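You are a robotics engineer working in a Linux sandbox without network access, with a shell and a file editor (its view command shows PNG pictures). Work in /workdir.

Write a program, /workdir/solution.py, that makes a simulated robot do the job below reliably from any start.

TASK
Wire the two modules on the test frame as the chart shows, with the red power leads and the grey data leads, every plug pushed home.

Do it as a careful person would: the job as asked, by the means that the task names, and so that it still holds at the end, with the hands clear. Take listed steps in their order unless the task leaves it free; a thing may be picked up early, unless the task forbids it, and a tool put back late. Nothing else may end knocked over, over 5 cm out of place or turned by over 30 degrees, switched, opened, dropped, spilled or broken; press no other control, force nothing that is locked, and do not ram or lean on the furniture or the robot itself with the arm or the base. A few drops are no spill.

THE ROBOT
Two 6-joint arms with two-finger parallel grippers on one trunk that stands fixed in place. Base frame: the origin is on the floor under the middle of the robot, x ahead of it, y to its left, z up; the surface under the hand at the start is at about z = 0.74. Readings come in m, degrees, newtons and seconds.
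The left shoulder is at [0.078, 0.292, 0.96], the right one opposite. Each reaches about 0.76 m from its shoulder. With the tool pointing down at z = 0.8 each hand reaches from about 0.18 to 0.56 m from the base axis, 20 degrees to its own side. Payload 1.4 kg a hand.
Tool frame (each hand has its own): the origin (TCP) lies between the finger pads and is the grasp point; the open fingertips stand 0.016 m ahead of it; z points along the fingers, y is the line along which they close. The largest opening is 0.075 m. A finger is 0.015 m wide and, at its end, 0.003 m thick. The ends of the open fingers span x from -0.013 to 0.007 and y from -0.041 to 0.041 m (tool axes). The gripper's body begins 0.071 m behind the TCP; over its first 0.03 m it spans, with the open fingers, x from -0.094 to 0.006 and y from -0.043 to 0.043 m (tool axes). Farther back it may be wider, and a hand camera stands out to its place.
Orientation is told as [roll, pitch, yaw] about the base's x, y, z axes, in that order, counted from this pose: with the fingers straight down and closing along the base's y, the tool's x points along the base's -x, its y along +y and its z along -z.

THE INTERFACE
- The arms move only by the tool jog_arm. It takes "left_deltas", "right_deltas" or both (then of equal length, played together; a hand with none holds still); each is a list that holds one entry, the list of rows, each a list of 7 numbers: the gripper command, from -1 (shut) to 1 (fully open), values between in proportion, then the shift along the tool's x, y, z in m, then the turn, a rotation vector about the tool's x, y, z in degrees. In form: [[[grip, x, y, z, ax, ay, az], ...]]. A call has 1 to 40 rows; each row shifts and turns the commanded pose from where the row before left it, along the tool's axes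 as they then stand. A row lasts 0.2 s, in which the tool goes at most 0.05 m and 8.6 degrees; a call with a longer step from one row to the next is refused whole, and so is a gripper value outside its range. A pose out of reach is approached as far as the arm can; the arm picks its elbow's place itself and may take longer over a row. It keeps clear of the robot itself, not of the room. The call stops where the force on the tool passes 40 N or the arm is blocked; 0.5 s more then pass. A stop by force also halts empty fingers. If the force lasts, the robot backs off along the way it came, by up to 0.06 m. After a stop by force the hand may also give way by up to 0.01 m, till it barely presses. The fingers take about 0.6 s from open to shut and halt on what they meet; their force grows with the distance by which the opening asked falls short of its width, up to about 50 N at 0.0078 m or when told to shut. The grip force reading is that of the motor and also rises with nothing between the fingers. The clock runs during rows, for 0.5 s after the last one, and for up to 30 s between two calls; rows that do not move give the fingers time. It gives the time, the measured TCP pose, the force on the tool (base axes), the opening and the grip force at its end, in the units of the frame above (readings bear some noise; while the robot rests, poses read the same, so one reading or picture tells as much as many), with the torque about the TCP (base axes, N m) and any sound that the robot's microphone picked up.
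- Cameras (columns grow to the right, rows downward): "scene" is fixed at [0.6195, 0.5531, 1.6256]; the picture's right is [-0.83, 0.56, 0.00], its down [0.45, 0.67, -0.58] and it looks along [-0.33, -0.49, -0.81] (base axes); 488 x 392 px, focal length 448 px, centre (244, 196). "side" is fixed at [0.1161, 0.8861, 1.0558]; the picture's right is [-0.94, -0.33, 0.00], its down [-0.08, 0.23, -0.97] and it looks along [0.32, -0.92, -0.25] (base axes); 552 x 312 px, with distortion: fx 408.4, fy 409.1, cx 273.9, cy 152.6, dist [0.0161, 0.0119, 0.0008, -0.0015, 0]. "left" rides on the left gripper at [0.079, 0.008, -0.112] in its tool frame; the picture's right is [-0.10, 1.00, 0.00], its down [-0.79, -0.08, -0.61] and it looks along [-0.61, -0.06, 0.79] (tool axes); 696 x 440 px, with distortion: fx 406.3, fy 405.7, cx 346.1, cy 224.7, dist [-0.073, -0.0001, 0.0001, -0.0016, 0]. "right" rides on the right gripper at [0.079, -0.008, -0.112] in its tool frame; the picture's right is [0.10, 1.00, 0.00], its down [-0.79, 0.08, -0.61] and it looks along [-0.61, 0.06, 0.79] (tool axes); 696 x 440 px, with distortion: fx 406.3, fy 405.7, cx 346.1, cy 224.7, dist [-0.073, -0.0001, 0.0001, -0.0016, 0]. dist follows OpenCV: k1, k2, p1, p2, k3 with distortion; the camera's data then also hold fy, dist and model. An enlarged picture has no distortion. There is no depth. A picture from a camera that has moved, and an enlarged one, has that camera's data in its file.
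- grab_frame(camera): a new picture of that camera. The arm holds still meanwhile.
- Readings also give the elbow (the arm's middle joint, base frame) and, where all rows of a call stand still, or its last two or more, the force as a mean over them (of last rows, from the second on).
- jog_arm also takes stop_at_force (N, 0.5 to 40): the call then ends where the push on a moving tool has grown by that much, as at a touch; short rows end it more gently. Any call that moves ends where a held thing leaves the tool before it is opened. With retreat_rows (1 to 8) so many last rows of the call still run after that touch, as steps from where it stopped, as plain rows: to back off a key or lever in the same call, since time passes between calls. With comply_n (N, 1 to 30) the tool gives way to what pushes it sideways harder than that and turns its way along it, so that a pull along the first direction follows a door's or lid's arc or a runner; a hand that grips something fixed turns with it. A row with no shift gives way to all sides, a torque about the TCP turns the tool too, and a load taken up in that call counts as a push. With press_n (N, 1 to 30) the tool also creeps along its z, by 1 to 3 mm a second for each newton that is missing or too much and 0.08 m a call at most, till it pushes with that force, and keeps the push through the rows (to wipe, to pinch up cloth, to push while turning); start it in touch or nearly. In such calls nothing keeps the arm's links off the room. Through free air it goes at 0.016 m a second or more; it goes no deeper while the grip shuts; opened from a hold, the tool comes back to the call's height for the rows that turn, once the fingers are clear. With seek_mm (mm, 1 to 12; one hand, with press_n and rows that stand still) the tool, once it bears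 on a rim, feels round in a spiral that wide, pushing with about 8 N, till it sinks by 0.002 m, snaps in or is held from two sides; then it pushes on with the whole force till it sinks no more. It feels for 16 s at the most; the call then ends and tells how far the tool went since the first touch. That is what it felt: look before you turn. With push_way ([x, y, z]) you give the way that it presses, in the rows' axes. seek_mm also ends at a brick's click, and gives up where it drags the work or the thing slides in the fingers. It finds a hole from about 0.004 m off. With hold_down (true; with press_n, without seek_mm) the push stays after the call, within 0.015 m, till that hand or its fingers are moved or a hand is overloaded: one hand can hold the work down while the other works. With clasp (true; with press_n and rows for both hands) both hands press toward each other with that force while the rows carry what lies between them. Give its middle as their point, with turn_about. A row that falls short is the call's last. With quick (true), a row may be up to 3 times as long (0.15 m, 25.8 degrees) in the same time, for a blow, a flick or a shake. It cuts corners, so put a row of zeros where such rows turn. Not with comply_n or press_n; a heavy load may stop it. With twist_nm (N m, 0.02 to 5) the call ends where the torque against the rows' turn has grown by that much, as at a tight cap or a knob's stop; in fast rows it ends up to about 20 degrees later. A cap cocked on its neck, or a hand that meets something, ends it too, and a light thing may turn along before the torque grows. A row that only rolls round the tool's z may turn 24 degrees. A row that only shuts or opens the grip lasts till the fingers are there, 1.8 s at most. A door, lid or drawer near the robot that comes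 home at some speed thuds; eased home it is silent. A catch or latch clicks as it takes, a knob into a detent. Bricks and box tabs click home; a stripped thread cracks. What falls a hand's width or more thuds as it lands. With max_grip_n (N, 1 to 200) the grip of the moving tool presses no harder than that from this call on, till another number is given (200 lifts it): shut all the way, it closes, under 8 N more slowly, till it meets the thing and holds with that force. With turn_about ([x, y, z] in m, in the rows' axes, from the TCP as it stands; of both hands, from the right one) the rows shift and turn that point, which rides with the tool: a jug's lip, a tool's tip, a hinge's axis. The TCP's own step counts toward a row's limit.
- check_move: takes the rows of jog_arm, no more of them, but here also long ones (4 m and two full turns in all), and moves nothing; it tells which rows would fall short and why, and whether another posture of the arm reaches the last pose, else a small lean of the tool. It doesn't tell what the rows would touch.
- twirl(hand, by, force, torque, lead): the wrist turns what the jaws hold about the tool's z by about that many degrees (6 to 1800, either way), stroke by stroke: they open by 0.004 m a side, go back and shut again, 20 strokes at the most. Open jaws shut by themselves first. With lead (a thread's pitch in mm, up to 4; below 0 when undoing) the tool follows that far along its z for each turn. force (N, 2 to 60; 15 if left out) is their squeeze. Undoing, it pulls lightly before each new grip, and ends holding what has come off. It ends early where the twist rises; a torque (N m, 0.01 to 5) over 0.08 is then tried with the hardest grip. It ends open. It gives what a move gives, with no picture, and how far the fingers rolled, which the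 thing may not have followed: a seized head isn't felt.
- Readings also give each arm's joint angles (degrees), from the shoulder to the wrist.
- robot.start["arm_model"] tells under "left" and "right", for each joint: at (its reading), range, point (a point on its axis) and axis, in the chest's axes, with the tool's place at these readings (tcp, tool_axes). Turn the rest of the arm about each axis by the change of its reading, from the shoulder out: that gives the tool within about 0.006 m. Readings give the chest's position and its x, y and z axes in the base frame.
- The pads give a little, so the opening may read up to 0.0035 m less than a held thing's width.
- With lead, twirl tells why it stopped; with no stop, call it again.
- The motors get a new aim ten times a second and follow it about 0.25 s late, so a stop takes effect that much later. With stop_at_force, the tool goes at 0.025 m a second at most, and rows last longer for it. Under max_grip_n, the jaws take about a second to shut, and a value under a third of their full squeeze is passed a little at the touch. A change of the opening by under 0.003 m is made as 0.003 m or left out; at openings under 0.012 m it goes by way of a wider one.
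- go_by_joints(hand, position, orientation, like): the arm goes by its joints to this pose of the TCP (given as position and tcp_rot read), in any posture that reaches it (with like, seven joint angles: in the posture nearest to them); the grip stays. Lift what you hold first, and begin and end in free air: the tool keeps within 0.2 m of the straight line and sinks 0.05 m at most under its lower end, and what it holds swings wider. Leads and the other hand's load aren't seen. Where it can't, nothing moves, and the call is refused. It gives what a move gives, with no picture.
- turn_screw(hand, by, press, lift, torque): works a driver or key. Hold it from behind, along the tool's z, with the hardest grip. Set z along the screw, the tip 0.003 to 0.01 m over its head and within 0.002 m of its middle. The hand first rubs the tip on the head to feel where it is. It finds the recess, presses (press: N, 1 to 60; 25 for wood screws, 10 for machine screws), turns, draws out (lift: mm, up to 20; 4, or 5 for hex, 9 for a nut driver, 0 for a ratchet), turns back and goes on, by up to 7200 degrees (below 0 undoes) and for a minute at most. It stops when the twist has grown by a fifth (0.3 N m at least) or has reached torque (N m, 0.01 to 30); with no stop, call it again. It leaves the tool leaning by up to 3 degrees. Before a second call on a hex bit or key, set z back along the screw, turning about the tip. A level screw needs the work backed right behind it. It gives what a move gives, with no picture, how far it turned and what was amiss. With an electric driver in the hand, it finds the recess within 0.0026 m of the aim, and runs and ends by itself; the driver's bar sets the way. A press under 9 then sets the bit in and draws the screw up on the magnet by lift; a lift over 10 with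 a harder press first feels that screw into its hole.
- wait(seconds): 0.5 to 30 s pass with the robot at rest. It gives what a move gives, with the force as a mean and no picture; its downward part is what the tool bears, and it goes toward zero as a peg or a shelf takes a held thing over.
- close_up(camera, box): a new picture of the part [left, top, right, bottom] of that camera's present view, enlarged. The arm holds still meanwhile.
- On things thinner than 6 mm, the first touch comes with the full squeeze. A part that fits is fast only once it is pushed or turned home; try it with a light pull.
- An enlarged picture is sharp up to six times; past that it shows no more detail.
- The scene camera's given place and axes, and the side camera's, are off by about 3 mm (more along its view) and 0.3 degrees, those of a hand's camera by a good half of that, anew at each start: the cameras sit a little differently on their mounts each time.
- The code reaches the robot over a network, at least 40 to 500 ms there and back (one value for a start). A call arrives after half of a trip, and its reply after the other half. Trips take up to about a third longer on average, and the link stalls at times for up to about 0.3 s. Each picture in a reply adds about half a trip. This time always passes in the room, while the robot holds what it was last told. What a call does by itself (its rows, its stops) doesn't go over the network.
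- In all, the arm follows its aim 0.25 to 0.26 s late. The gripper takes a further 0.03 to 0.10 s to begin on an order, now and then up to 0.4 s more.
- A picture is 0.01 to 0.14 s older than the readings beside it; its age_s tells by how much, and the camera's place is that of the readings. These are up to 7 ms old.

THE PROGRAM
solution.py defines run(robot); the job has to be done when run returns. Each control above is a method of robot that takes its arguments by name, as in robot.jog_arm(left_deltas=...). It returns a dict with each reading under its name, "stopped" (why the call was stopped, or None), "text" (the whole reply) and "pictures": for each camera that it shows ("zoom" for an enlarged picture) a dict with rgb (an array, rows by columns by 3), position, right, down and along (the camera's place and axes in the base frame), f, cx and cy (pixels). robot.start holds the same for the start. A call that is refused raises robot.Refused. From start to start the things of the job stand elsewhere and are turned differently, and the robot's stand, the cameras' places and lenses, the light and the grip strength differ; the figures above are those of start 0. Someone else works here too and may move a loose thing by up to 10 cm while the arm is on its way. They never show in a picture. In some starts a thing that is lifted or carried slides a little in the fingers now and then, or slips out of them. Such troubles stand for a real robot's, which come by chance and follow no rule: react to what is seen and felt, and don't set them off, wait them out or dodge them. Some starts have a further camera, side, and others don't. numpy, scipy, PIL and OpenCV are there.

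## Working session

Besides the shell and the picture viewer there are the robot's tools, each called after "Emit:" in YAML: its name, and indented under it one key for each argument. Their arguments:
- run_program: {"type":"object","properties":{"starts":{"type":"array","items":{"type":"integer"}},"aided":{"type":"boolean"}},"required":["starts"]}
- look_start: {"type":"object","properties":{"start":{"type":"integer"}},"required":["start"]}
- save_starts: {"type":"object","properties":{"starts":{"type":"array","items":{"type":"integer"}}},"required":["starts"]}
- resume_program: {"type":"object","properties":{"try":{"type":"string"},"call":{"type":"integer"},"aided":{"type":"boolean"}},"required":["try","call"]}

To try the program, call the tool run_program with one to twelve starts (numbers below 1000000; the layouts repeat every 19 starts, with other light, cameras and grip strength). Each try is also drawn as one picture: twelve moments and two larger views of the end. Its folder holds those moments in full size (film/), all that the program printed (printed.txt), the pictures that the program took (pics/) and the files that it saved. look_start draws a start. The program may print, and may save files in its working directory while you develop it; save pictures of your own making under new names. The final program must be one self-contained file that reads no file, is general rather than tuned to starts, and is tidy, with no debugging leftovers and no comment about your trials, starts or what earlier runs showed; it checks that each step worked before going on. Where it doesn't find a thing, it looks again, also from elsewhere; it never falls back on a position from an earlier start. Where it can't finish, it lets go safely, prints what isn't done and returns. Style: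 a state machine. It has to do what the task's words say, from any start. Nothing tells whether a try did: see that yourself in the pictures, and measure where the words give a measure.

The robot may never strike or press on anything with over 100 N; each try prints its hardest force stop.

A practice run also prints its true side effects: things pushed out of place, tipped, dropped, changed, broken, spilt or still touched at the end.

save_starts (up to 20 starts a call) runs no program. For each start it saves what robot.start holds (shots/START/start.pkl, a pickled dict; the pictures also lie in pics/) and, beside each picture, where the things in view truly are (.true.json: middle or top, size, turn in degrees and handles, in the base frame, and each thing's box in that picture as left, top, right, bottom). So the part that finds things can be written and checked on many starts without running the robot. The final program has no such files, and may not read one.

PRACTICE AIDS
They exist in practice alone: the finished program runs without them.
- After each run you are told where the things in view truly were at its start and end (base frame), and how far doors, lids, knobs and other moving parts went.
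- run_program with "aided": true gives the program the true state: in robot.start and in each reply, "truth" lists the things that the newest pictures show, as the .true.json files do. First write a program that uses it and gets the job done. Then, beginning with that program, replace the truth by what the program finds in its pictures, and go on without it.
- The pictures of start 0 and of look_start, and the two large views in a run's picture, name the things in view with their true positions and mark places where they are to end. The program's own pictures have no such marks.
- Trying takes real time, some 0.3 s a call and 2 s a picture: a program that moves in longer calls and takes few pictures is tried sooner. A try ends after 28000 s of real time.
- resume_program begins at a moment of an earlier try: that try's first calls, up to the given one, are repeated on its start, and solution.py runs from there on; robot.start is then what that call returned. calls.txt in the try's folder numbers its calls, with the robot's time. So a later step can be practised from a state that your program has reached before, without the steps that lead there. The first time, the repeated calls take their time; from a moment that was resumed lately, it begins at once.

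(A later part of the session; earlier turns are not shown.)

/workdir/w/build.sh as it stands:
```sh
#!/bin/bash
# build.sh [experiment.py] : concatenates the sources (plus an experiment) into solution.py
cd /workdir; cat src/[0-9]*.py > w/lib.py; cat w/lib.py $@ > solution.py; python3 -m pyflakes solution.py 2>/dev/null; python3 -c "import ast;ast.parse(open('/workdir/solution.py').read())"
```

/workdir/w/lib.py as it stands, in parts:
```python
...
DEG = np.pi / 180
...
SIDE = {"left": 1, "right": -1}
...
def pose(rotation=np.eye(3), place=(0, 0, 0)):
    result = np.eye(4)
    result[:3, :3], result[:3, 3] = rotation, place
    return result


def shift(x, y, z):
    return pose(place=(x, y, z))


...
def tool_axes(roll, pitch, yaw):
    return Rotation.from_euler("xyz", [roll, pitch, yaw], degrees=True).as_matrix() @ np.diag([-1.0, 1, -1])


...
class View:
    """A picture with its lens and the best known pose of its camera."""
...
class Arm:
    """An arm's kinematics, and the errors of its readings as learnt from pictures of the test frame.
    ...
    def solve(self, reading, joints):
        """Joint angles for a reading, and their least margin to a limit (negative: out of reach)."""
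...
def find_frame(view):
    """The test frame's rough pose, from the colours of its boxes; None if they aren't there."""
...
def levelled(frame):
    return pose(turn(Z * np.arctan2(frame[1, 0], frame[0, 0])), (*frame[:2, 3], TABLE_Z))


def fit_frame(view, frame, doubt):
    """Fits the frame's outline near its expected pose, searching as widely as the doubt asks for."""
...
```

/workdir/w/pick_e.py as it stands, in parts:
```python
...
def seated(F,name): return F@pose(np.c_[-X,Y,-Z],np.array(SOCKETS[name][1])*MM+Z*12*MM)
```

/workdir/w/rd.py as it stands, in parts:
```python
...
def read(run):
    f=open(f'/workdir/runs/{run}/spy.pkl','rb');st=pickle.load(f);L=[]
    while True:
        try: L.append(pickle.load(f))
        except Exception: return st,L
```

```bash
cd /workdir; cat src/30_view.py src/40_arm.py
```

```text
# ---------------------------------------------------------------- pictures and edge fitting

def given_camera_pose(picture):
    u, _, vt = np.linalg.svd(np.array([picture["right"], picture["down"], picture["along"]], float).T)
    return pose(u @ vt, picture["position"])


def sample(image, pixels):
    """Interpolates an image at an array of pixel places."""
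    grid = (pixels - 0.5).astype(np.float32).reshape(len(pixels), -1, 2)
    values = cv2.remap(image, grid[..., 0], grid[..., 1], cv2.INTER_LINEAR, borderMode=cv2.BORDER_REPLICATE)
    return values.reshape(pixels.shape[:-1] + image.shape[2:])


class View:
    """A picture with its lens and the best known pose of its camera."""

    def __init__(self, picture, camera_pose=None):
        self.rgb = np.asarray(picture["rgb"], np.float32)
        self.height, self.width = self.rgb.shape[:2]
        self.pose = given_camera_pose(picture) if camera_pose is None else camera_pose
        self.focal = np.array([picture["f"], picture.get("fy", picture["f"])], float)
        self.centre = np.array([picture["cx"], picture["cy"]], float)
        self.distortion = np.array(picture.get("dist", np.zeros(5)), float)
        self.blocked = np.zeros((self.height, self.width), np.float32)

    @property
    def eye(self):
        return self.pose[:3, 3]

    def depth(self, points):
        return (np.asarray(points) - self.eye) @ self.pose[:3, 2]

    def project(self, points):
        local = (np.asarray(points) - self.eye) @ self.pose[:3, :3]
        flat = local[..., :2] / np.maximum(local[..., 2:], 1e-3)
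        if self.distortion.any():
            k1, k2, p1, p2, k3 = self.distortion
            x, y = flat[..., 0], flat[..., 1]
            r = np.minimum(x * x + y * y, 2.0)
            gain = 1 + r * (k1 + r * (k2 + r * k3))
            flat = np.stack([x * gain + 2 * p1 * x * y + p2 * (r + 2 * x * x),
                             y * gain + 2 * p2 * x * y + p1 * (r + 2 * y * y)], -1)
        return flat * self.focal + self.centre

    def rays(self, pixels):
        lens = np.array([[self.focal[0], 0, self.centre[0]], [0, self.focal[1], self.centre[1]], [0, 0, 1]])
        flat = cv2.undistortPoints(np.array(pixels, float).reshape(-1, 1, 2), lens, self.distortion)[:, 0]
        return unit(np.c_[flat, np.ones(len(flat))] @ self.pose[:3, :3].T)

    def shows(self, points, margin=2):
        """Which points lie in the picture and clear of what is known to block it."""
        pixels = self.project(points)
        inside = (pixels > margin).all(-1) & (pixels < (self.width - margin, self.height - margin)).all(-1)
        return inside & (self.depth(points) > 0.03) & (sample(self.blocked, pixels) < 0.5)

    def block(self, points, margin=0):
        """Marks the convex hull of these points as not to be looked at."""
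        hull = cv2.convexHull(np.clip(self.project(points), -9000, 9000).astype(np.int32))
        cv2.fillConvexPoly(self.blocked, hull, 1.0)
        if margin:
            cv2.polylines(self.blocked, [hull], True, 1.0, int(2 * margin))

    def box_round(self, points):
        """A part of the picture, of the picture's shape, that holds these points."""
        pixels, size = self.project(points), np.array([self.width, self.height])
        half = size / 2 * np.clip((np.ptp(pixels, axis=0) / size).max(), 1 / 6, 1)
        middle = np.clip((pixels.min(0) + pixels.max(0)) / 2, half, size - half)
        return [round(float(value)) for value in (*(middle - half), *(middle + half))]

    def from_above(self, low, high, z, step):
        """The picture laid on a level rectangle (rows along x), which cells it shows, and their places."""
        x, y = np.meshgrid(*(np.arange(a, b, step) for a, b in zip(low, high)), indexing="ij")
        places = np.dstack([x, y, np.full_like(x, z)])
        return sample(self.rgb, self.project(places)), self.shows(places), places

    def outline_in_picture(self, outline, where):
        """The outline's shown points, their pixels, and their normals and tangents (per mm) there."""
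        outline = outline[self.shows(apply(where, outline[:, :3]))]
        pixels = self.project(apply(where, outline[:, :3]))
        tangents = self.project(apply(where, outline[:, :3] + outline[:, 3:6] * MM)) - pixels
        outward = self.project(apply(where, outline[:, :3] + outline[:, 6:9] * MM)) - pixels
        normals = unit(tangents[:, ::-1] * (-1, 1))
        return outline, pixels, normals * np.sign((normals * outward).sum(1))[:, None], tangents

    def find_edges(self, pixels, normals, tangents, contrast, reach):
        """Offset along each normal to the likeliest edge within reach, and whether there is one."""
        offsets = np.arange(-reach - 1.5, reach + 1.51, 0.5)
        sideways = np.linspace(-0.8, 0.8, 7)
        grid = (pixels[:, None, None] + offsets[:, None, None] * normals[:, None, None]
                + sideways[:, None] * tangents[:, None, None])
        profile = sample(self.rgb, grid).mean(2)
        profile = (profile[:, :-2] + profile[:, 1:-1] + profile[:, 2:]) / 3
        slope, offsets = profile[:, 4:] - profile[:, :-4], offsets[3:-3]
        strength = np.linalg.norm(slope, axis=2) * (contrast[:, None] * slope.sum(2) >= 0)
        peak = (strength[:, 1:-1] >= strength[:, :-2]) & (strength[:, 1:-1] > strength[:, 2:])
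        score = peak * np.sqrt(strength[:, 1:-1]) * np.exp(-(offsets[1:-1] / reach) ** 2)
        rows, best = np.arange(len(pixels)), score.argmax(1) + 1
        before, top, after = (strength[rows, best + k] for k in (-1, 0, 1))
        fine = 0.25 * (before - after) / np.minimum(before - 2 * top + after, -1e-6)
        found = (score.max(1) > 0) & (top > 2.5 + 0.03 * profile[rows, best + 2].mean(1))
        return offsets[best] + np.clip(fine, -0.5, 0.5), found


class Fit:
    """The pose at which an outline lies best on a view's edges, given a start and its covariance.

    outline(eye) gives the edge points for an eye in the thing's axes. information and pull
    describe what the picture alone says about a step from that pose; support is the share
    of the shown edge that was found, and amount its weight.
    """

    def __init__(self, view, outline, start, covariance, reaches, expected=None, noise=1.0):
        expected = start if expected is None else expected
        prior = np.linalg.inv(covariance)
        self.pose, self.information, self.pull = start, np.zeros((6, 6)), np.zeros(6)
        self.support = self.amount = 0.0
        for reach in reaches:
            points = outline(apply(inverse(self.pose), view.eye))
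            if view.shows(apply(self.pose, points[:, :3])).sum() < 8:
                self.support = self.amount = 0.0
                return
            points, pixels, normals, tangents = view.outline_in_picture(points, self.pose)
            offsets, found = view.find_edges(pixels, normals, tangents, points[:, 9], reach)
            targets = pixels + offsets[:, None] * normals
            places, width = points[:, :3], max(0.7, reach / 3)
            for _ in range(3):
                pixels = view.project(apply(self.pose, places))
                errors = ((targets - pixels) * normals).sum(1)
                slopes = np.stack([((view.project(apply(self.pose, places + 1e-5 * axis)) - pixels)
                                    * normals).sum(1) / 1e-5 for axis in np.eye(3)], 1)
                jacobian = np.c_[np.cross(places, slopes), slopes]
                weights = found * points[:, 10] / (1 + (errors / width) ** 2) ** 2 / noise ** 2
                self.information = jacobian.T @ (jacobian * weights[:, None])
                self.pull = jacobian.T @ (weights * errors)
                step = np.linalg.solve(self.information + prior,
                                       self.pull + prior @ step_between(self.pose, expected))
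                self.pose = self.pose @ from_step(step)
                self.pull = self.pull - self.information @ step
            self.points, self.agrees = points, found & (np.abs(errors) < 1.3 * width)
            self.amount = (self.agrees * points[:, 10]).sum()
            self.support = self.amount / points[:, 10].sum()
        self.covariance = np.linalg.inv(self.information + prior)


def edge_maps(view, blur, margin):
    """For each of twelve directions, how much of a clean edge across it each pixel shows (0 to 1)."""
    level = cv2.GaussianBlur(np.log(view.rgb + 12), (0, 0), blur)
    grey = level.mean(2, keepdims=True)
    level = np.dstack([grey, (level - grey) * 1.5])
    gx, gy = (cv2.Sobel(level, -1, *order) * blur / 3.2 for order in ((1, 0), (0, 1)))
    xx, yy, xy = (gx * gx).sum(2), (gy * gy).sum(2), (gx * gy).sum(2)
    size = np.sqrt(xx + yy) + 1e-6
    weight = np.minimum(size / 0.25, 1) ** 0.7 * (1 - view.blocked) / size ** 2
    maps = [np.maximum(weight * ((xx - yy) * np.cos(angle) + 2 * xy * np.sin(angle) - 0.3 * size ** 2) / 0.7, 0)
            for angle in np.arange(12) * np.pi / 6]
    return np.pad(np.array(maps, np.float32), ((0, 0), (margin, margin), (margin, margin)))


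def best_slide(view, outline, candidates, reach, blur, count=1):
    """Slides the outline, at each candidate pose, over the picture; gives the best (score, pose) pairs."""
    margin, stride = int(reach) + 2, max(1, int(blur * 1.2))
    maps = edge_maps(view, blur, margin)
    line = np.arange(-(int(reach) // stride), int(reach) // stride + 1) * stride
    slides = np.stack(np.meshgrid(line, line), -1).reshape(-1, 2)
    jumps, results = slides @ (1, maps.shape[2]), []
    for where in candidates:
        points = outline(apply(inverse(where), view.eye))
        points = points[points[:, 10] > 0.2]
        if view.shows(apply(where, points[:, :3])).sum() < 8:
            continue
        points, pixels, normals, _ = view.outline_in_picture(points, where)
        thin = slice(None, None, 1 + len(points) // 200)
        weights, pixels, normals = points[thin, 10].astype(np.float32), pixels[thin], normals[thin]
        layers = np.round(np.arctan2(normals[:, 1], normals[:, 0]) * 12 / np.pi).astype(int) % 12
        at = np.ravel_multi_index((layers, *(pixels.astype(int) + margin).T[::-1]), maps.shape)
        scores = maps.ravel()[at + jumps[:, None]] @ weights / (weights.sum() + 10)
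        best = scores.argmax()
        swing = turn(np.cross(*view.rays([pixels.mean(0), pixels.mean(0) + slides[best]])))
        results.append((scores[best], pose(swing, view.eye - swing @ view.eye) @ where))
    return sorted(results, key=lambda result: -result[0])[:count]
# ---------------------------------------------------------------- the arms

def box_corners(x0, x1, y0, y1, z0, z1):
    return np.array(list(itertools.product((x0, x1), (y0, y1), (z0, z1))), float) * MM


def gripper_hulls(opening):
    """Convex parts of the fingers and the palm, in the tool's axes."""
    levels = [(16, -6, 5, 3.2), (-10, -26, 5.5, 9), (-28, -45, 6, 15), (-53, -93, 7, 38), (-72, -94, 7, 42)]
    hulls = [box_corners(-94, 8, -85, 85, -95, -68)]
    for side, pair in itertools.product((-1, 1), zip(levels, levels[1:])):
        hulls.append(np.array([(x * MM, side * (opening / 2 + out * MM), z * MM) for z, back, front, thick in pair
                               for x in (back, front) for out in (0, thick)]))
    return hulls


class Arm:
    """An arm's kinematics, and the errors of its readings as learnt from pictures of the test frame.

    The errors are: joint offsets (6), sag of the joints under the hand's weight (6), a step
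    of the arm's base (6) and a step of the hand (6).
    """

    JOINTS = [0, 1, 3, 4, 5, 6]
    ERROR_SPREAD = np.r_[np.array([2, 2, 2, 4, 3, 3]) * DEG, np.array([0.01, 3, 3, 12, 3, 3]) * DEG,
                         np.full(3, 0.7 * DEG), np.full(3, 12 * MM), np.full(3, 0.25 * DEG), np.full(3, 4 * MM)]
    UNEXPLAINED = spread(0.12, 0.35)

    def __init__(self, hand, start):
        model = start["arm_model"][hand]
        chest = pose(np.array(start["chest axes"], float).T, start["chest position"])
        self.hand, self.grip = hand, 1.0
        self.rest = np.array(model["at"])[self.JOINTS] * DEG
        self.limits = np.array(model["range"])[self.JOINTS] * DEG
        self.pivots = apply(chest, np.array(model["point"])[self.JOINTS])
        self.axes = unit(np.array(model["axis"], float)[self.JOINTS]) @ chest[:3, :3].T
        self.update(start)
        self.rest_pose = self.reading
        self.lens = start["pictures"][hand]
        self.given_mount = inverse(self.reading) @ given_camera_pose(self.lens)
        self.mount = self.given_mount
        self.errors, self.covariance = np.zeros(24), np.diag(self.ERROR_SPREAD ** 2)
        self.sightings = []

    def update(self, reply):
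        name = self.hand
        self.reading = pose(tool_axes(*reply[name + "_tcp_rot"]), reply[name + "_position"])
        self.joints = np.array(reply[name + "_joint angles"])[self.JOINTS] * DEG
        self.opening = reply[name + "_opening"]
        self.force = np.array(reply[name + "_ft_force"])

    def chain(self, joints):
        """The tool's pose as it would read at these joint angles, and the joints' pivots and axes."""
        rotation, offset, pivots, axes = np.eye(3), np.zeros(3), [], []
        for pivot, axis, angle in zip(self.pivots, self.axes, joints - self.rest):
            pivots.append(rotation @ pivot + offset)
            axes.append(rotation @ axis)
            swing = turn(axes[-1] * angle)
            rotation, offset = swing @ rotation, swing @ (offset - pivots[-1]) + pivots[-1]
        return pose(rotation, offset) @ self.rest_pose, np.array(pivots), np.array(axes)

    def camera_at(self, joints, reading):
        """The camera's true pose at a reading, and how a step of it (base axes) depends on the errors."""
        plain, pivots, axes = self.chain(joints)
        weights = [(apply(plain, (-0.045, 0, -0.11)), 1.0, 6), (pivots[3], 0.7, 3), (pivots[2], 0.8, 2)]
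        torques = sum(mass * (np.cross(at - pivots, -Z) * axes).sum(1) * (np.arange(6) < carriers)
                      for at, mass, carriers in weights)
        torques[1:3] -= (0.6, 0.35)
        bent, pivots, axes = self.chain(joints + self.errors[:6] + self.errors[6:12] * torques)
        hand = from_step(self.errors[12:18]) @ bent @ inverse(plain) @ reading @ from_step(self.errors[18:])
        by_joint = np.c_[axes, np.cross(pivots, axes)].T
        return hand @ self.given_mount, np.hstack([by_joint, by_joint * torques, np.eye(6), adjoint(hand)])

    def tool_at(self, joints, reading):
        return self.camera_at(joints, reading)[0] @ inverse(self.mount)

    @property
    def tool(self):
        return self.tool_at(self.joints, self.reading)

    @property
    def camera(self):
        return self.camera_at(self.joints, self.reading)[0]

    def doubt(self, thing):
        """Covariance of a fixed thing's pose, in its own axes, as this arm's camera would see it."""
        camera, jacobian = self.camera_at(self.joints, self.reading)
        jacobian, own = adjoint(inverse(thing)) @ jacobian, adjoint(inverse(thing) @ camera)
        return jacobian @ self.covariance @ jacobian.T + 4 * own @ self.UNEXPLAINED @ own.T

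    def learn(self, view, fit, frame):
        """Refits the errors with one more sighting of the test frame."""
        seen = inverse(view.pose) @ fit.pose
        own = adjoint(inverse(seen))
        soften = np.linalg.inv(np.eye(6) + fit.information @ own @ self.UNEXPLAINED @ own.T)
        self.sightings.append((self.joints, self.reading, seen, soften @ fit.information, soften @ fit.pull))
        for _ in range(3 if len(self.sightings) < 6 else 1):
            information, pull = np.diag(self.ERROR_SPREAD ** -2), -self.errors / self.ERROR_SPREAD ** 2
            for joints, reading, seen, weight, offset in self.sightings:
                camera, jacobian = self.camera_at(joints, reading)
                jacobian = adjoint(inverse(frame)) @ jacobian
                information += jacobian.T @ weight @ jacobian
                pull += jacobian.T @ (weight @ step_between(camera @ seen, frame) - offset)
            self.covariance = np.linalg.inv(information)
            self.errors = self.errors + self.covariance @ pull

    def solve(self, reading, joints):
        """Joint angles for a reading, and their least margin to a limit (negative: out of reach)."""
        for _ in range(30):
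            now, pivots, axes = self.chain(joints)
            step = step_between(now, reading)
            error = np.r_[0.2 * now[:3, :3] @ step[:3], now[:3, :3] @ step[3:]]
            if np.linalg.norm(error) < 2e-4:
                return joints, np.minimum(joints - self.limits[:, 0], self.limits[:, 1] - joints).min()
            jacobian = np.c_[0.2 * axes, np.cross(axes, now[:3, 3] - pivots)].T
            change = np.linalg.solve(jacobian.T @ jacobian + 2e-5 * np.eye(6), jacobian.T @ error)
            joints = joints + change * min(1, 0.4 / np.abs(change).max())
        return joints, -1.0

    def aim(self, tool, joints=None):
        """The reading, joint angles and joint margin at which the tool truly has this pose."""
        joints, reading = self.rest if joints is None else joints, tool
        for _ in range(3):
            reading = reading @ inverse(self.tool_at(joints, reading)) @ tool
            joints, margin = self.solve(reading, joints)
        return reading, joints, margin



    def eased(self, reading, joints):
        """The reading and its joint angles, leaning less where the wrist would pass its limit."""
        for _ in range(6):
            joints, margin = self.solve(reading, joints)
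            excess = joints[3] - (self.limits[3, 1] - 1.5 * DEG)
            if excess < 0:
                break
            swing = turn(self.chain(joints)[2][3] * -(excess + 0.2 * DEG))
            reading = pose(swing @ reading[:3, :3], reading[:3, 3])
        return reading, joints, margin
```

```bash
cd /workdir; cat src/50_rig.py src/60_sight.py w/spy.py w/rd.py w/cal_e.py w/pick_e.py w/res_e.py w/mont.py
```

```text
# ---------------------------------------------------------------- moving and looking

class Rig:
    """The robot's controls, in terms of true poses."""

    def __init__(self, robot):
        self.robot = robot
        self.arms = {hand: Arm(hand, robot.start) for hand in HANDS}

    def other(self, arm):
        return self.arms[HANDS[arm.hand == "left"]]

    def jog(self, arm, steps, **options):
        rows = [[float(arm.grip), *map(float, step[3:]), *map(float, step[:3] / DEG)] for step in steps]
        reply = self.robot.jog_arm(**{arm.hand + "_deltas": [rows]}, **options)
        for each in self.arms.values():
            each.update(reply)
        return reply

    def move(self, arm, *tools, stride=0.03, swing=7, rest=1, **options):
        """Takes the tool through these poses, by at most stride (m) and swing (degrees) a row."""
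        stations, here, joints = [arm.reading], arm.reading, arm.joints
        for tool in tools:
            there = arm.aim(tool, joints)[0]
            distance, angle = gap(here, there)
            count = int(max(1, np.ceil(distance / stride), np.ceil(angle / DEG / swing)))
            for k in range(1, count + 1):
                station, joints, _ = arm.eased(between(here, there, k / count), joints)
                parts = int(np.ceil(gap(stations[-1], station)[1] / DEG / 8.3 + 1e-9))
                stations += [between(stations[-1], station, j / parts) for j in range(1, parts + 1)]
            here = there
        steps = [step_between(a, b) for a, b in zip(stations, stations[1:])]
        steps += [np.zeros(6)] * rest
        for first in range(0, len(steps), 40):
            reply = self.jog(arm, steps[first:first + 40], **options)
            if reply["stopped"]:
                break
        return reply

    def set_opening(self, arm, opening, **options):
        arm.grip = float(np.clip(opening / 0.0375 - 1, -1, 1))
        return self.jog(arm, [np.zeros(6)] * 3, **options)

    def picture(self, camera, box=None):
        if box is None:
            return self.robot.grab_frame(camera=camera)["pictures"][camera]
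        return self.robot.close_up(camera=camera, box=box)["pictures"]["zoom"]

    def look(self, arm, points=None, blocking=True):
        """A view from this arm's camera, enlarged to the given points."""
        box = None if points is None else View(arm.lens, arm.camera).box_round(points)
        picture = self.picture(arm.hand, box)
        arm.reading = given_camera_pose(picture) @ inverse(arm.given_mount)
        view = View(picture, arm.camera)
        if blocking:
            for hull in gripper_hulls(arm.opening):
                view.block(apply(arm.tool, hull), 3)
        return view
# ---------------------------------------------------------------- finding the test frame

def find_frame(view):
    """The test frame's rough pose, from the colours of its boxes; None if they aren't there."""
    step = 2 * MM
    colours, shown, places = view.from_above((0.15, -0.4), (0.7, 0.45), TABLE_Z + 37 * MM, step)
    red, green, blue = np.moveaxis(colours / (colours.sum(2, keepdims=True) + 30), 2, 0)
    marks = {"blue": blue - red, "green": 2 * (green - np.maximum(red, blue)),
             "sender": np.minimum(red, green) - blue - 0.1}
    x, y = np.meshgrid(np.arange(-80, 160, step / MM), np.arange(-200, 200, step / MM), indexing="ij")
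    best_score, best = 0.04, None
    for yaw in np.arange(-24, 25, 2) * DEG:
        u, v = x * np.cos(yaw) + y * np.sin(yaw), y * np.cos(yaw) - x * np.sin(yaw)
        scores = 0
        for name, mark in marks.items():
            x0, x1, y0, y1, _ = BOXES[name]
            inside = ((u > x0) & (u < x1) & (v > y0) & (v < y1)).astype(np.float32)
            mark = (np.clip(mark, 0, 0.2) * shown).astype(np.float32)
            scores = scores + cv2.matchTemplate(mark, inside - inside.mean(), cv2.TM_CCORR) / inside.sum() / 3
        if scores.max() > best_score:
            corner = places[np.unravel_index(scores.argmax(), scores.shape)]
            best_score = scores.max()
            best = pose(turn(Z * yaw), (corner[0] + 80 * MM, corner[1] + 200 * MM, TABLE_Z))
    return best


def levelled(frame):
    return pose(turn(Z * np.arctan2(frame[1, 0], frame[0, 0])), (*frame[:2, 3], TABLE_Z))


def fit_frame(view, frame, doubt):
    """Fits the frame's outline near its expected pose, searching as widely as the doubt asks for."""
    def outline(_):
        return FRAME_OUTLINE

    points = apply(frame, FRAME_OUTLINE[::9, :3])
    points = points[view.shows(points)]
    if len(points) < 3:
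        return None
    tries = [frame @ from_step(sign * step) for step in np.linalg.cholesky(doubt).T for sign in (-1, 1)]
    moved = [view.project(apply(each @ inverse(frame), points)) - view.project(points) for each in tries]
    blur = np.sqrt((np.array(moved) ** 2).sum((0, 2)).mean() / 2)
    millimetre = view.focal[0] * MM / view.depth(points).mean()
    starts = [frame]
    if blur > 0.7 * millimetre:
        middle, along = points.mean(0), view.pose[:3, 2]
        wide = blur > 6 * millimetre
        candidates = [pose(place=middle + along * depth) @ pose(turn(along * roll * DEG)) @ pose(place=-middle) @ frame
                      for roll in (np.arange(-7.5, 8, 1.5) if wide else (-1, 0, 1))
                      for depth in ((-0.015, 0, 0.015) if wide else (0,))]
        found = best_slide(view, outline, candidates, min(3 * blur + 4, 90), max(1.2, 0.8 * millimetre), 2)
        starts += [where for _, where in found]
    reaches = np.maximum(np.array([3.5, 2.5, 1.6, 1.2, 1.0]) * millimetre, (4, 3.5, 3, 2.5, 2.5))
    return max((Fit(view, outline, start, doubt, reaches, frame) for start in starts), key=lambda fit: fit.amount)


def fit_fingers(view, arm):
    """The fingers' true pose, from their outline in the arm's own picture."""
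    def outline(_):
        return finger_outline(arm.opening)

    tool, scale = arm.camera @ inverse(arm.given_mount), view.focal[0] / 400
    candidates = [tool @ shift(-0.6 * depth, 0, 0.8 * depth) for depth in (-0.004, 0, 0.004)]
    start = pose(tool[:3, :3], best_slide(view, outline, candidates, 22 * scale, scale)[0][1][:3, 3])
    return Fit(view, outline, start, spread(0.15, 3), np.array([4, 2.5, 2, 1.5]) * scale, tool)

import pickle as _pk
np.set_printoptions(precision=1,suppress=True,linewidth=200)
class Spy:
    def __init__(s,robot):
        s.r=robot;s.start=robot.start;s.Refused=robot.Refused;s.f=open('spy.pkl','wb');_pk.dump(s.start,s.f);s.n=0
    def __getattr__(s,name):
        def call(**k):
            s.n+=1
            try: rep=getattr(s.r,name)(**k)
            except s.Refused as e:
                _pk.dump((name,k,str(e)),s.f);s.f.flush();raise
            _pk.dump((name,k,rep),s.f);s.f.flush();return rep
        return call
_N=[0]
def dots(v,*fs,name=None,gain=None,text=''):
    gain=gain or min(3,150/max(20,np.percentile(v.rgb,70)))
    im=np.clip(v.rgb[:,:,::-1]*gain*(1-.25*v.blocked[...,None]),0,255).astype(np.uint8).copy()
    for f in fs:
      if f is not None and f.amount:
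        for p,a in zip(v.project(apply(f.pose,f.points[:,:3])),f.agrees): cv2.circle(im,tuple(map(int,np.clip((p-.5)*8,-9e4,9e4))),9,(0,255,0) if a else (0,0,255),-1,cv2.LINE_AA,3)
    cv2.putText(im,f'{_N[0]} {name} {text}',(5,430),0,.6,(0,255,255),2)
    if name: cv2.imwrite(f'v{_N[0]:03d}_{name}.jpg',im);_N[0]+=1
    return im
def sv(step): return step*np.r_[[1/DEG]*3,[1e3]*3]
import pickle
def read(run):
    f=open(f'/workdir/runs/{run}/spy.pkl','rb');st=pickle.load(f);L=[]
    while True:
        try: L.append(pickle.load(f))
        except Exception: return st,L

VERB=0
def sight(r,a,pts=None,name='frame'):
    v=r.look(a,pts);f=fit_frame(v,r.frame,a.doubt(r.frame))
    if f is None: print('no frame');return v,f
    ok=f.support>.4 and f.amount>20
    if VERB: print(a.hand,name,sv(step_between(inverse(r.frame)@v.pose,inverse(f.pose)@v.pose)),'sup %.2f am %d'%(f.support,f.amount),ok)
    dots(v,f,name=name)
    if ok: a.learn(v,f,r.frame)
    return v,f
def park(r,a): r.move(a,pose(tool_axes(0,0,0),(.28,.34*SIDE[a.hand],1.0)),stride=.045)
def calibrate(r,hands=HANDS):
    for h in HANDS[::-1]: park(r,r.arms[h])
    v=View(r.picture('scene'));F=find_frame(v)
    v=View(r.picture('scene',v.box_round(apply(F,box_corners(-70,140,-180,180,0,40)))))
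    f=fit_frame(v,F,np.diag(np.r_[.3*DEG,.3*DEG,2*DEG,.008,.008,.002]**2));dots(v,f,name='scene');r.frame=F=levelled(f.pose);print('frame',F[:3,3]*1e3,F[1,0]/DEG,f.support)
    for h in hands:
        a=r.arms[h];s=SIDE[h]
        v=r.look(a,apply(a.tool,box_corners(-20,10,-62,62,-20,20)),False);f=fit_fingers(v,a);dots(v,f,name='fing')
        print('fingers',sv(step_between(a.tool,f.pose)),f.support);a.mount=inverse(f.pose)@a.camera
        a.grip=-1
        for rpy,p in(((0,0,0),(-.05,.04,.22)),((0,20,0),(-.04,.1,.12)),((0,-45,0),(-.02,.08,.12)),((0,-45,0),(.0,-.06,.12)),((0,10,-40*s),(-.02,.1,.16)),((0,0,30*s),(-.02,-.05,.15))):
            T=F@pose(tool_axes(*rpy),np.array(p)*(1,s,1))
            r.move(a,T,stride=.04);sight(r,a)
        print(a.errors[:12]/DEG,sv(a.errors[12:18]),sv(a.errors[18:]))
        a.grip=1;park(r,a)

def lying(x,y,heading):
    z=np.array([np.cos(heading),np.sin(heading),0]);return pose(np.c_[Z,np.cross(z,Z),z],(x,y,TABLE_Z+6.5*MM))
def hold(lean,low=-4,front=8):
    R=turn(Y*(lean-90)*DEG);c=np.array([(5,0,16),(-6.5,0,16),(-16.8,0,5.2)])@R.T
    return pose(R,np.array([low-c[:,0].min(),0,front-c[:,2].max()])*MM)
CON={'power':-1,'data':1}
LY=np.diag(np.r_[10*DEG,1*DEG,1*DEG,.0015,.01,.01]**2)
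def fit_plug(v,kind,guess,reach,cov=LY,angles=np.arange(-10,11,2.5),axis=X):
    ol=lambda e:plug_outline(kind,e,CON[kind]);mm=v.focal[0]*MM/v.depth(guess[:3,3])
    b=best_slide(v,ol,[guess@pose(turn(axis*k*DEG)) for k in angles],reach*mm,max(1.2,.5*mm),2)
    fs=[Fit(v,ol,T,cov,np.maximum(np.array([2.2,1.5,1,.7])*mm,2.5),guess) for _,T in b]
    return max(fs,key=lambda f:f.amount)
def snap(r,cam,pts,name):
    v=View(r.robot.start['pictures'][cam]);v=View(r.picture(cam,v.box_round(pts)));dots(v,name=name);return v
def cube(p,s): return np.array(p)+box_corners(-s,s,-s,s,-s,s)
def pick(r,a,kind,P,lean=37):
    G=hold(lean);r.move(a,shift(0,0,.12)@P@hold(25),stride=.04)
    r.set_opening(a,(2*BODY[kind][1]+12)*MM)
    for up in(.05,.018):
        r.move(a,shift(0,0,up)@P@G,stride=.015);v=r.look(a,cube(P[:3,3],28));f=fit_plug(v,kind,P,12 if up>.03 else 4);dots(v,f,name='plug')
        print('plug',sv(step_between(P,f.pose)),'%.2f'%f.support,'margin %.0f'%(a.aim(P@G,a.joints)[2]/DEG));n=f.pose[:3,2];c=f.pose[:3,3]
        P=lying(c[0],c[1],np.arctan2(n[1],n[0]));P[2,3]=c[2]
    rep=r.move(a,P@G,stride=.006);print('down',sv(step_between(P@G,a.tool)),a.force,rep['stopped'])
    rep=r.set_opening(a,0);print('shut',a.opening,a.force,sv(step_between(P@G,a.tool)),rep['stopped'])
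    H=inverse(a.tool)@P
    snap(r,'side' if 'side' in r.robot.start['pictures'] else 'scene',cube(P[:3,3],60),'side')
    rep=r.move(a,shift(0,0,.06)@P@G,stride=.015);print('up',a.opening,a.force,rep['stopped'])
    return in_hand(r,a,kind,H)[0]
def in_hand(r,a,kind,H,size=30):
    P=a.tool@H;v=r.look(a,cube(P[:3,3],size));cov=np.diag(np.r_[2*DEG,6*DEG,2*DEG,.003,.0015,.003]**2)
    f=fit_plug(v,kind,P,4,cov,np.arange(-9,10,3),Y);dots(v,f,name='hand');print('in hand',sv(step_between(P,f.pose)),'%.2f %d'%(f.support,f.amount),sv(np.sqrt(np.diag(f.covariance))))
    return inverse(a.tool)@f.pose,v
def seated(F,name): return F@pose(np.c_[-X,Y,-Z],np.array(SOCKETS[name][1])*MM+Z*12*MM)

def resume(robot,name='state'):
    A,F,H=_pk.load(open(f'/workdir/w/{name}.pkl','rb'));r=Rig.__new__(Rig);st=robot.start;r.robot=Spy(robot);r.arms={}
    for h in HANDS:
        a=Arm.__new__(Arm);a.__dict__=A[h];r.arms[h]=a
    r.frame=F;r.robot.start=_pk.load(open('/workdir/shots/0/start.pkl','rb'));return r,F,H
def notes(rep): return [l for l in rep['text'].split('\n') if not l.startswith(('left_','right_','chest','left joints','right joints'))]
import sys, cv2, numpy as np
def mont(ims, cols, scale=1.0):
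    h=max(i.shape[0] for i in ims); w=max(i.shape[1] for i in ims)
    rows=(len(ims)+cols-1)//cols
    out=np.zeros((rows*h,cols*w,3),np.uint8)
    for k,i in enumerate(ims):
        r,c=divmod(k,cols); out[r*h:r*h+i.shape[0],c*w:c*w+i.shape[1]]=i
    if scale!=1: out=cv2.resize(out,None,fx=scale,fy=scale,interpolation=cv2.INTER_AREA if scale<1 else cv2.INTER_CUBIC)
    return out
if __name__=='__main__':
    out=sys.argv[1]; cols=int(sys.argv[2]); sc=float(sys.argv[3])
    ims=[]
    for f in sys.argv[4:]:
        i=cv2.imread(f); cv2.putText(i,f[-28:],(5,15),0,0.45,(0,255,255),1); ims.append(i)
    cv2.imwrite(out,mont(ims,cols,sc))
```

View /workdir/start0/pics/000_scene.png

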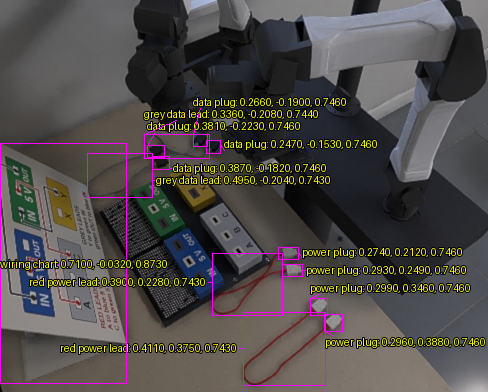

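```bash
cd /workdir; cat w/e8.py; echo ------; cat w/e9.py; echo -----; cat w/t6.py; echo ----; cat shots/0/pics/*scene*.true.json | head -c 3500; ls runs
```

```text
def run(robot):
    r,F,H=resume(robot,'state2');a=r.arms['left'];H=pose(turn(Y*27*DEG),(-.0065,0,.0133));S=seated(F,'blue 5 V')
    def show(t,rep): print(t,sv(step_between(S,a.tool@H)),a.force,rep['left_ft_torque'],a.opening,notes(rep)[1:])
    def pics(): dots(r.look(a,cube(S[:3,3],18)),name='hand');snap(r,'side',cube(S[:3,3],20),'side')
    show('over',r.move(a,shift(0,0,.05)@S@inverse(H),shift(0,0,.02)@S@inverse(H),stride=.02))
    global VERB;VERB=1
    sight(r,a)
    show('over',r.move(a,shift(0,0,.013)@S@inverse(H),stride=.005))
    pics()
    show('touch',r.move(a,shift(0,0,-.004)@S@inverse(H),stride=.002,stop_at_force=4,rest=0))
    pics()
    show('seek',r.jog(a,[np.zeros(6)]*5,press_n=20,seek_mm=4,push_way=H[:3,2].tolist()))
    pics()
    show('open',r.set_opening(a,.032))
    r.move(a,shift(-.02,0,.04)@a.tool,stride=.01)
    pics()
------

def run(robot):
    r,F,H=resume(robot,'state2');a=r.arms['left'];H=pose(turn(Y*27*DEG),(-.0065,0,.0133));S=seated(F,'blue 5 V')
    def show(t,rep): print(t,sv(step_between(S,a.tool@H)),a.force,[n[:70] for n in notes(rep)[1:] if 'so far' not in n and 'by as much' not in n])
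    r.move(a,shift(0,0,.05)@S@inverse(H),shift(0,0,.02)@S@inverse(H),stride=.02)
    sight(r,a)
    for off in([0,0,0,2.5,0],[0,0,0,-2.5,0],[0,0,0,0,2.5],[0,0,0,-2,-2],[0,7,0,0,0],[0,-7,0,0,0],[0,0,6,0,0],[6,0,0,0,0]):
        T=S@shift(0,0,.02)@from_step(np.r_[off,0]*np.r_[[DEG]*3,[MM]*3])@shift(0,0,-.02)@inverse(H)
        r.move(a,shift(0,0,.014)@T,stride=.005);r.move(a,shift(0,0,.013)@T,stride=.005)
        show(str(off)+'touch',r.move(a,shift(0,0,-.004)@T,stride=.002,stop_at_force=4,rest=0));t=r.jog(a,[np.zeros(6)])['clock']
        rep=r.jog(a,[np.zeros(6)]*5,press_n=20,seek_mm=5,push_way=(a.tool[:3,:3].T@-Z).tolist());show('  seek %.0fs'%(rep['clock']-t),rep)
        snap(r,'side',cube(S[:3,3],20),'side')
        for k in range(3):
            rep=r.move(a,shift(0,0,.016)@a.tool,stride=.003)
            if step_between(S,a.tool@H)[5]<-.011: break
        if k or rep['stopped'] or 'heard' in rep: show('  out%d'%k,rep)
-----
from lib import *
exec(open('spy.py').read());exec(open('pick_e.py').read())
from rd import read
from mont import mont
import time
A,F,H=_pk.load(open('state2.pkl','rb'));a=Arm.__new__(Arm);a.__dict__=A['left']
ims=[]
for run in('013_start0','012_start0'):
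  st,L=read(run)
  for n,k,r in L:
    if k.get('camera')=='left':
        v=View(r['pictures']['zoom'],a.mount)
        for h in gripper_hulls(.019): v.block(h,1)
        ol=lambda e:plug_outline('power',e);mm=v.focal[0]*MM/.15;t=time.time()
        C=[shift(-.6*d,0,.007+.8*d)@pose(turn(Y*(90-al)*DEG)) for al in range(30,111,5) for d in(-.004,0,.004)]
        b=best_slide(v,ol,C,9*mm,.4*mm,5)
        cov=np.diag(np.r_[1*DEG,10*DEG,1*DEG,.005,.0007,.005]**2)
        fs=[]
        for s,T in b:
            E=T.copy();E[1,3]=0;f=Fit(v,ol,T,cov,np.array([1.6,1.1,.7,.5])*mm,E);fs.append(f)
            print('%.2f'%s,'alpha %.1f'%(np.arctan2(f.pose[2,2],f.pose[0,2])/DEG),f.pose[:3,3]*1e3,'%.2f %.0f'%(f.support,f.amount),sv(np.sqrt(np.diag(f.covariance))))
        print(time.time()-t)
        ims.append(dots(v,max(fs,key=lambda f:f.support))[40:340,200:500])
cv2.imwrite('a.png',mont(ims,4,1.2))
----
{"time_s": 0.0, "things": [{"name": "red power lead", "centre": [0.411, 0.375, 0.743], "corners": [[0.315, 0.39, 0.746], [0.318, 0.348, 0.746], [0.496, 0.367, 0.742], [0.495, 0.395, 0.742]], "top_z": 0.747, "box": [243, 312, 325, 385]}, {"name": "power plug", "centre": [0.296, 0.388, 0.746], "size": [0.02, 0.013, 0.042], "yaw": -86.0, "tilt": 90, "foot_top_z": [0.74, 0.753], "box": [324, 314, 342, 331]}, {"name": "power plug", "centre": [0.299, 0.346, 0.746], "size": [0.02, 0.013, 0.042], "yaw": -86.0, "tilt": 90, "foot_top_z": [0.74, 0.753], "box": [310, 298, 327, 315]}, {"name": "red power lead", "centre": [0.39, 0.228, 0.743], "corners": [[0.31, 0.241, 0.746], [0.291, 0.203, 0.746], [0.473, 0.217, 0.742], [0.472, 0.245, 0.742]], "top_z": 0.747, "box": [212, 253, 282, 315]}, {"name": "power plug", "centre": [0.293, 0.249, 0.746], "size": [0.02, 0.013, 0.042], "yaw": -116.0, "tilt":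 90, "foot_top_z": [0.74, 0.753], "box": [282, 264, 302, 276]}, {"name": "power plug", "centre": [0.274, 0.212, 0.746], "size": [0.02, 0.013, 0.042], "yaw": -116.0, "tilt": 90, "foot_top_z": [0.74, 0.753], "box": [278, 247, 298, 259]}, {"name": "grey data lead", "centre": [0.495, -0.204, 0.743], "corners": [[0.4, -0.226, 0.746], [0.566, -0.224, 0.742], [0.571, -0.18, 0.742], [0.406, -0.185, 0.746]], "top_z": 0.747, "box": [87, 153, 152, 197]}, {"name": "data plug", "centre": [0.387, -0.182, 0.746], "size": [0.026, 0.013, 0.042], "yaw": -99.0, "tilt": 90, "foot_top_z": [0.74, 0.753], "box": [152, 156, 169, 169]}, {"name": "data plug", "centre": [0.381, -0.223, 0.746], "size": [0.026, 0.013, 0.042], "yaw": -99.0, "tilt": 90, "foot_top_z": [0.74, 0.753], "box": [147, 145, 164, 157]}, {"name": "grey data lead", "centre": [0.336, -0.208, 0.744], "corners": [[0.264, -0.144, 0.746], [0.368, -0.287, 0.742], [0.386, -0.272, 0.742], [0.284, -0.139, 0.746]], "top_z": 0.747, "box": [144, 134, 209, 158]}, {"name": "data plug", "centre": [0.247, -0.153, 0.746], "size": [0.026, 0.013, 0.042], "yaw": -64.0, "tilt": 90, "foot_top_z": [0.74, 0.753], "box": [206, 140, 220, 153]}, {"name": "data plug", "centre": [0.266, -0.19, 0.746], "size": [0.026, 0.013, 0.042], "yaw": -64.0, "tilt": 90, "foot_top_z": [0.74, 0.753], "box": [193, 134, 207, 146]}, {"name": "wiring chart", "centre": [0.71, -0.032, 0.873], "size": [0.42, 0.193, 0.265], "yaw": -102.0, "tilt": 0, "foot_top_z": [0.74, 1.005], "box": [0, 143, 126, 383]}]}002_start0
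003_start0
003_start4
003_start9
004_start0
005_start1
005_start13
005_start14
005_start15
005_start16
005_start3
005_start5
005_start7
006_start0
007_start0
008_start0
009_start0
010_start0
011_start0
012_start0
013_start0
014_start0
015_start0
016_start0
017_start0
```

```bash
cd /workdir; ls runs/014_start0 runs/014_start0/film runs/015_start0 | head -60; cat w/e7.py; cat w/e6.py
```

```text
runs/014_start0:
calls.txt
film
film.png
pics
printed.txt
solution.py
spy.pkl
v000_scene.jpg
v001_fing.jpg
v002_frame.jpg
v003_frame.jpg
v004_frame.jpg
v005_frame.jpg
v006_frame.jpg
v007_frame.jpg

runs/014_start0/film:
00_0s.png
01_4s.png
02_22s.png
03_31s.png
04_38s.png
05_44s.png
06_54s.png
07_60s.png
08_65s.png
09_72s.png
10_84s.png
11_87s.png

runs/015_start0:
calls.txt
film
film.png
pics
printed.txt
solution.py
spy.pkl
v000_frame.jpg
v001_hand.jpg
v002_side.jpg
v003_hand.jpg
v004_side.jpg
v005_hand.jpg
v006_side.jpg
v007_hand.jpg
v008_side.jpg

def run(robot):
    r=Rig(Spy(robot));calibrate(r,['left']);a=r.arms['left'];F=r.frame
    a.grip=-1
    r.move(a,pose(tool_axes(0,0,0),(.3,.45,.82)))
    for b in(0,-35):
        T=pose(tool_axes(0,b,0),(.3,.45,.756))
        r.move(a,shift(0,0,.012)@T,stride=.02)
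        rep=r.move(a,shift(0,0,-.008)@T,stride=.002,stop_at_force=4,rest=0)
        R0=a.reading.copy();q0=a.joints.copy();d=R0[:3,:3].T@-Z
        def go(t,mm,n=1):
            rep=r.jog(a,[np.r_[0,0,0,d*mm*MM/n]]*n+[np.zeros(6)]*3);print(b,t,(a.reading[:3,3]-R0[:3,3])*1e3,(a.joints-q0)/DEG,a.force,rep['stopped'] or '')
        for k in range(5): go('step%d'%(4*k+4),4)
        go('zero',0)
        go('back',-20,5);go('zero',0)
        go('all20',20,5);go('back',-20,5)
        r.move(a,shift(0,0,.03)@T,stride=.02)

def run(robot):
    r,F,H=resume(robot);a=r.arms['left'];H=inverse(hold(37))
    c=H@shift(.001,0,-.003)   # grip centre in tool
    c=c[:3,3]
    def at(x,z,th): return F@pose(tool_axes(0,th,0),np.array([x,75,z])*MM)@shift(*-c)
    def show(t,rep): print(t,(inverse(F)@a.tool@shift(*c))[:3,3]*1e3,rep['left_tcp_rot'],a.force,a.opening,rep['left_gripper_force'],notes(rep)[1:])
    W=apply(F,(.025,.075,.05))
    r.move(a,shift(0,0,.03)@a.tool,at(42,80,-18),at(42,52,-18),stride=.015);snap(r,'side',cube(W,20),'side')
    show('light',r.jog(a,[np.zeros(6)]*5,max_grip_n=1));snap(r,'side',cube(W,20),'side')
    show('push',r.move(a,at(22,52,-18),stride=.002));snap(r,'side',cube(W,20),'side')
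    for k in range(2):
        rep=robot.wait(seconds=1);a.update(rep);show('wait',rep)
    show('zero',r.jog(a,[np.zeros(6)]*3));snap(r,'side',cube(W,20),'side')
    show('push',r.move(a,at(20,52,-18),stride=.002));snap(r,'side',cube(W,20),'side')
    show('hard',r.jog(a,[np.zeros(6)]*5,max_grip_n=200))
    r.move(a,at(35,55,-18),at(35,80,-18),stride=.01);snap(r,'side',cube(W+Z*.03,20),'side');dots(r.look(a,cube(a.tool[:3,3],25)),name='hand')
    r.move(a,F@pose(tool_axes(0,0,0),(-.02,.24,.09)));dots(r.look(a,cube(a.tool[:3,3],25)),name='hand');snap(r,'side',cube(a.tool[:3,3],20),'side')
    _pk.dump(({h:r.arms[h].__dict__ for h in HANDS},F,H),open('/workdir/w/state2.pkl','wb'));print('calls',r.robot.n)
```

View /workdir/runs/015_start0/film.png

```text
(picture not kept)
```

```bash
cd /workdir; w/build.sh w/spy.py; cd w; cat > t7.py <<'E'
from lib import *
exec(open('spy.py').read());exec(open('pick_e.py').read())
import json,glob
for s in range(19):
    st=_pk.load(open(f'../shots/{s}/start.pkl','rb'))
    v=View(st['pictures']['scene']);F=find_frame(v)
    f=fit_frame(v,F,np.diag(np.r_[.3*DEG,.3*DEG,2*DEG,.008,.008,.002]**2));F=levelled(f.pose)
    out=[]
    for h,n in(('left','blue 5 V'),('left','green 5 V'),('right','green IN'),('right','blue IN')):
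        a=Arm(h,st);S=seated(F,n);res=[]
        for yaw in(0,-90*SIDE[h]):
            for lean in range(0,61,3):
                T=pose(F[:3,:3]@tool_axes(0,-lean,yaw),S[:3,3]+Z*.025)@shift(0,0,-.012)
                q,m=a.solve(T,a.rest)
                if m>2*DEG and q[2]>a.limits[2,0] and abs(q[2])<999: break
            else: lean=99
            res.append(lean)
        out.append('%s %2d/%2d'%(n,*res))
    T=json.load(open(glob.glob(f'../shots/{s}/pics/*scene*.true.json')[0]))['things']
    print(s,'%.2f %5.2f'%tuple(F[:2,3]),' | '.join(out))
print(a.limits/DEG)
E
python3 t7.py
```

```text
0 0.37  0.04 blue 5 V  0/ 0 | green 5 V 15/15 | green IN  9/ 6 | blue IN 45/42
1 0.32  0.04 blue 5 V  0/ 0 | green 5 V  3/ 3 | green IN  0/ 0 | blue IN 36/30
2 0.37 -0.06 blue 5 V  3/ 0 | green 5 V 39/36 | green IN  0/ 0 | blue IN 18/21
3 0.32 -0.01 blue 5 V  0/ 0 | green 5 V 15/15 | green IN  0/ 0 | blue IN 24/21
4 0.42 -0.02 blue 5 V  9/ 6 | green 5 V 36/42 | green IN 12/12 | blue IN 39/45
5 0.32 -0.01 blue 5 V  0/ 0 | green 5 V 12/12 | green IN  0/ 0 | blue IN 21/21
6 0.42 -0.06 blue 5 V 15/18 | green 5 V 48/48 | green IN  6/ 0 | blue IN 30/36
7 0.31 -0.10 blue 5 V  0/ 0 | green 5 V 39/30 | green IN  0/ 0 | blue IN  0/ 0
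8 0.33  0.04 blue 5 V  0/ 0 | green 5 V  3/ 3 | green IN  0/ 0 | blue IN 39/33
9 0.31 -0.01 blue 5 V  0/ 0 | green 5 V 12/12 | green IN  0/ 0 | blue IN 21/18
10 0.37 -0.01 blue 5 V  0/ 0 | green 5 V 24/24 | green IN  0/ 0 | blue IN 30/30
11 0.37  0.04 blue 5 V  0/ 0 | green 5 V 15/15 | green IN  9/ 9 | blue IN 48/42
12 0.38 -0.07 blue 5 V  6/ 3 | green 5 V 39/39 | green IN  0/ 0 | blue IN 18/21
13 0.42 -0.00 blue 5 V  9/ 6 | green 5 V 33/39 | green IN 12/15 | blue IN 45/48
14 0.37 -0.00 blue 5 V  0/ 0 | green 5 V 24/24 | green IN  0/ 0 | blue IN 33/33
15 0.36  0.07 blue 5 V  0/ 0 | green 5 V  6/ 3 | green IN 12/12 | blue IN 54/45
16 0.37 -0.11 blue 5 V 12/12 | green 5 V 57/48 | green IN  0/ 0 | blue IN  9/ 9
17 0.33  0.04 blue 5 V  0/ 0 | green 5 V  3/ 3 | green IN  0/ 0 | blue IN 39/33
18 0.42 -0.04 blue 5 V 12/12 | green 5 V 42/45 | green IN  9/ 6 | blue IN 33/39
[[-148.  173.]
 [ -88.  118.]
 [   2.  175.]
 [ -88.   88.]
 [   2.  178.]
 [-118.  118.]]
```

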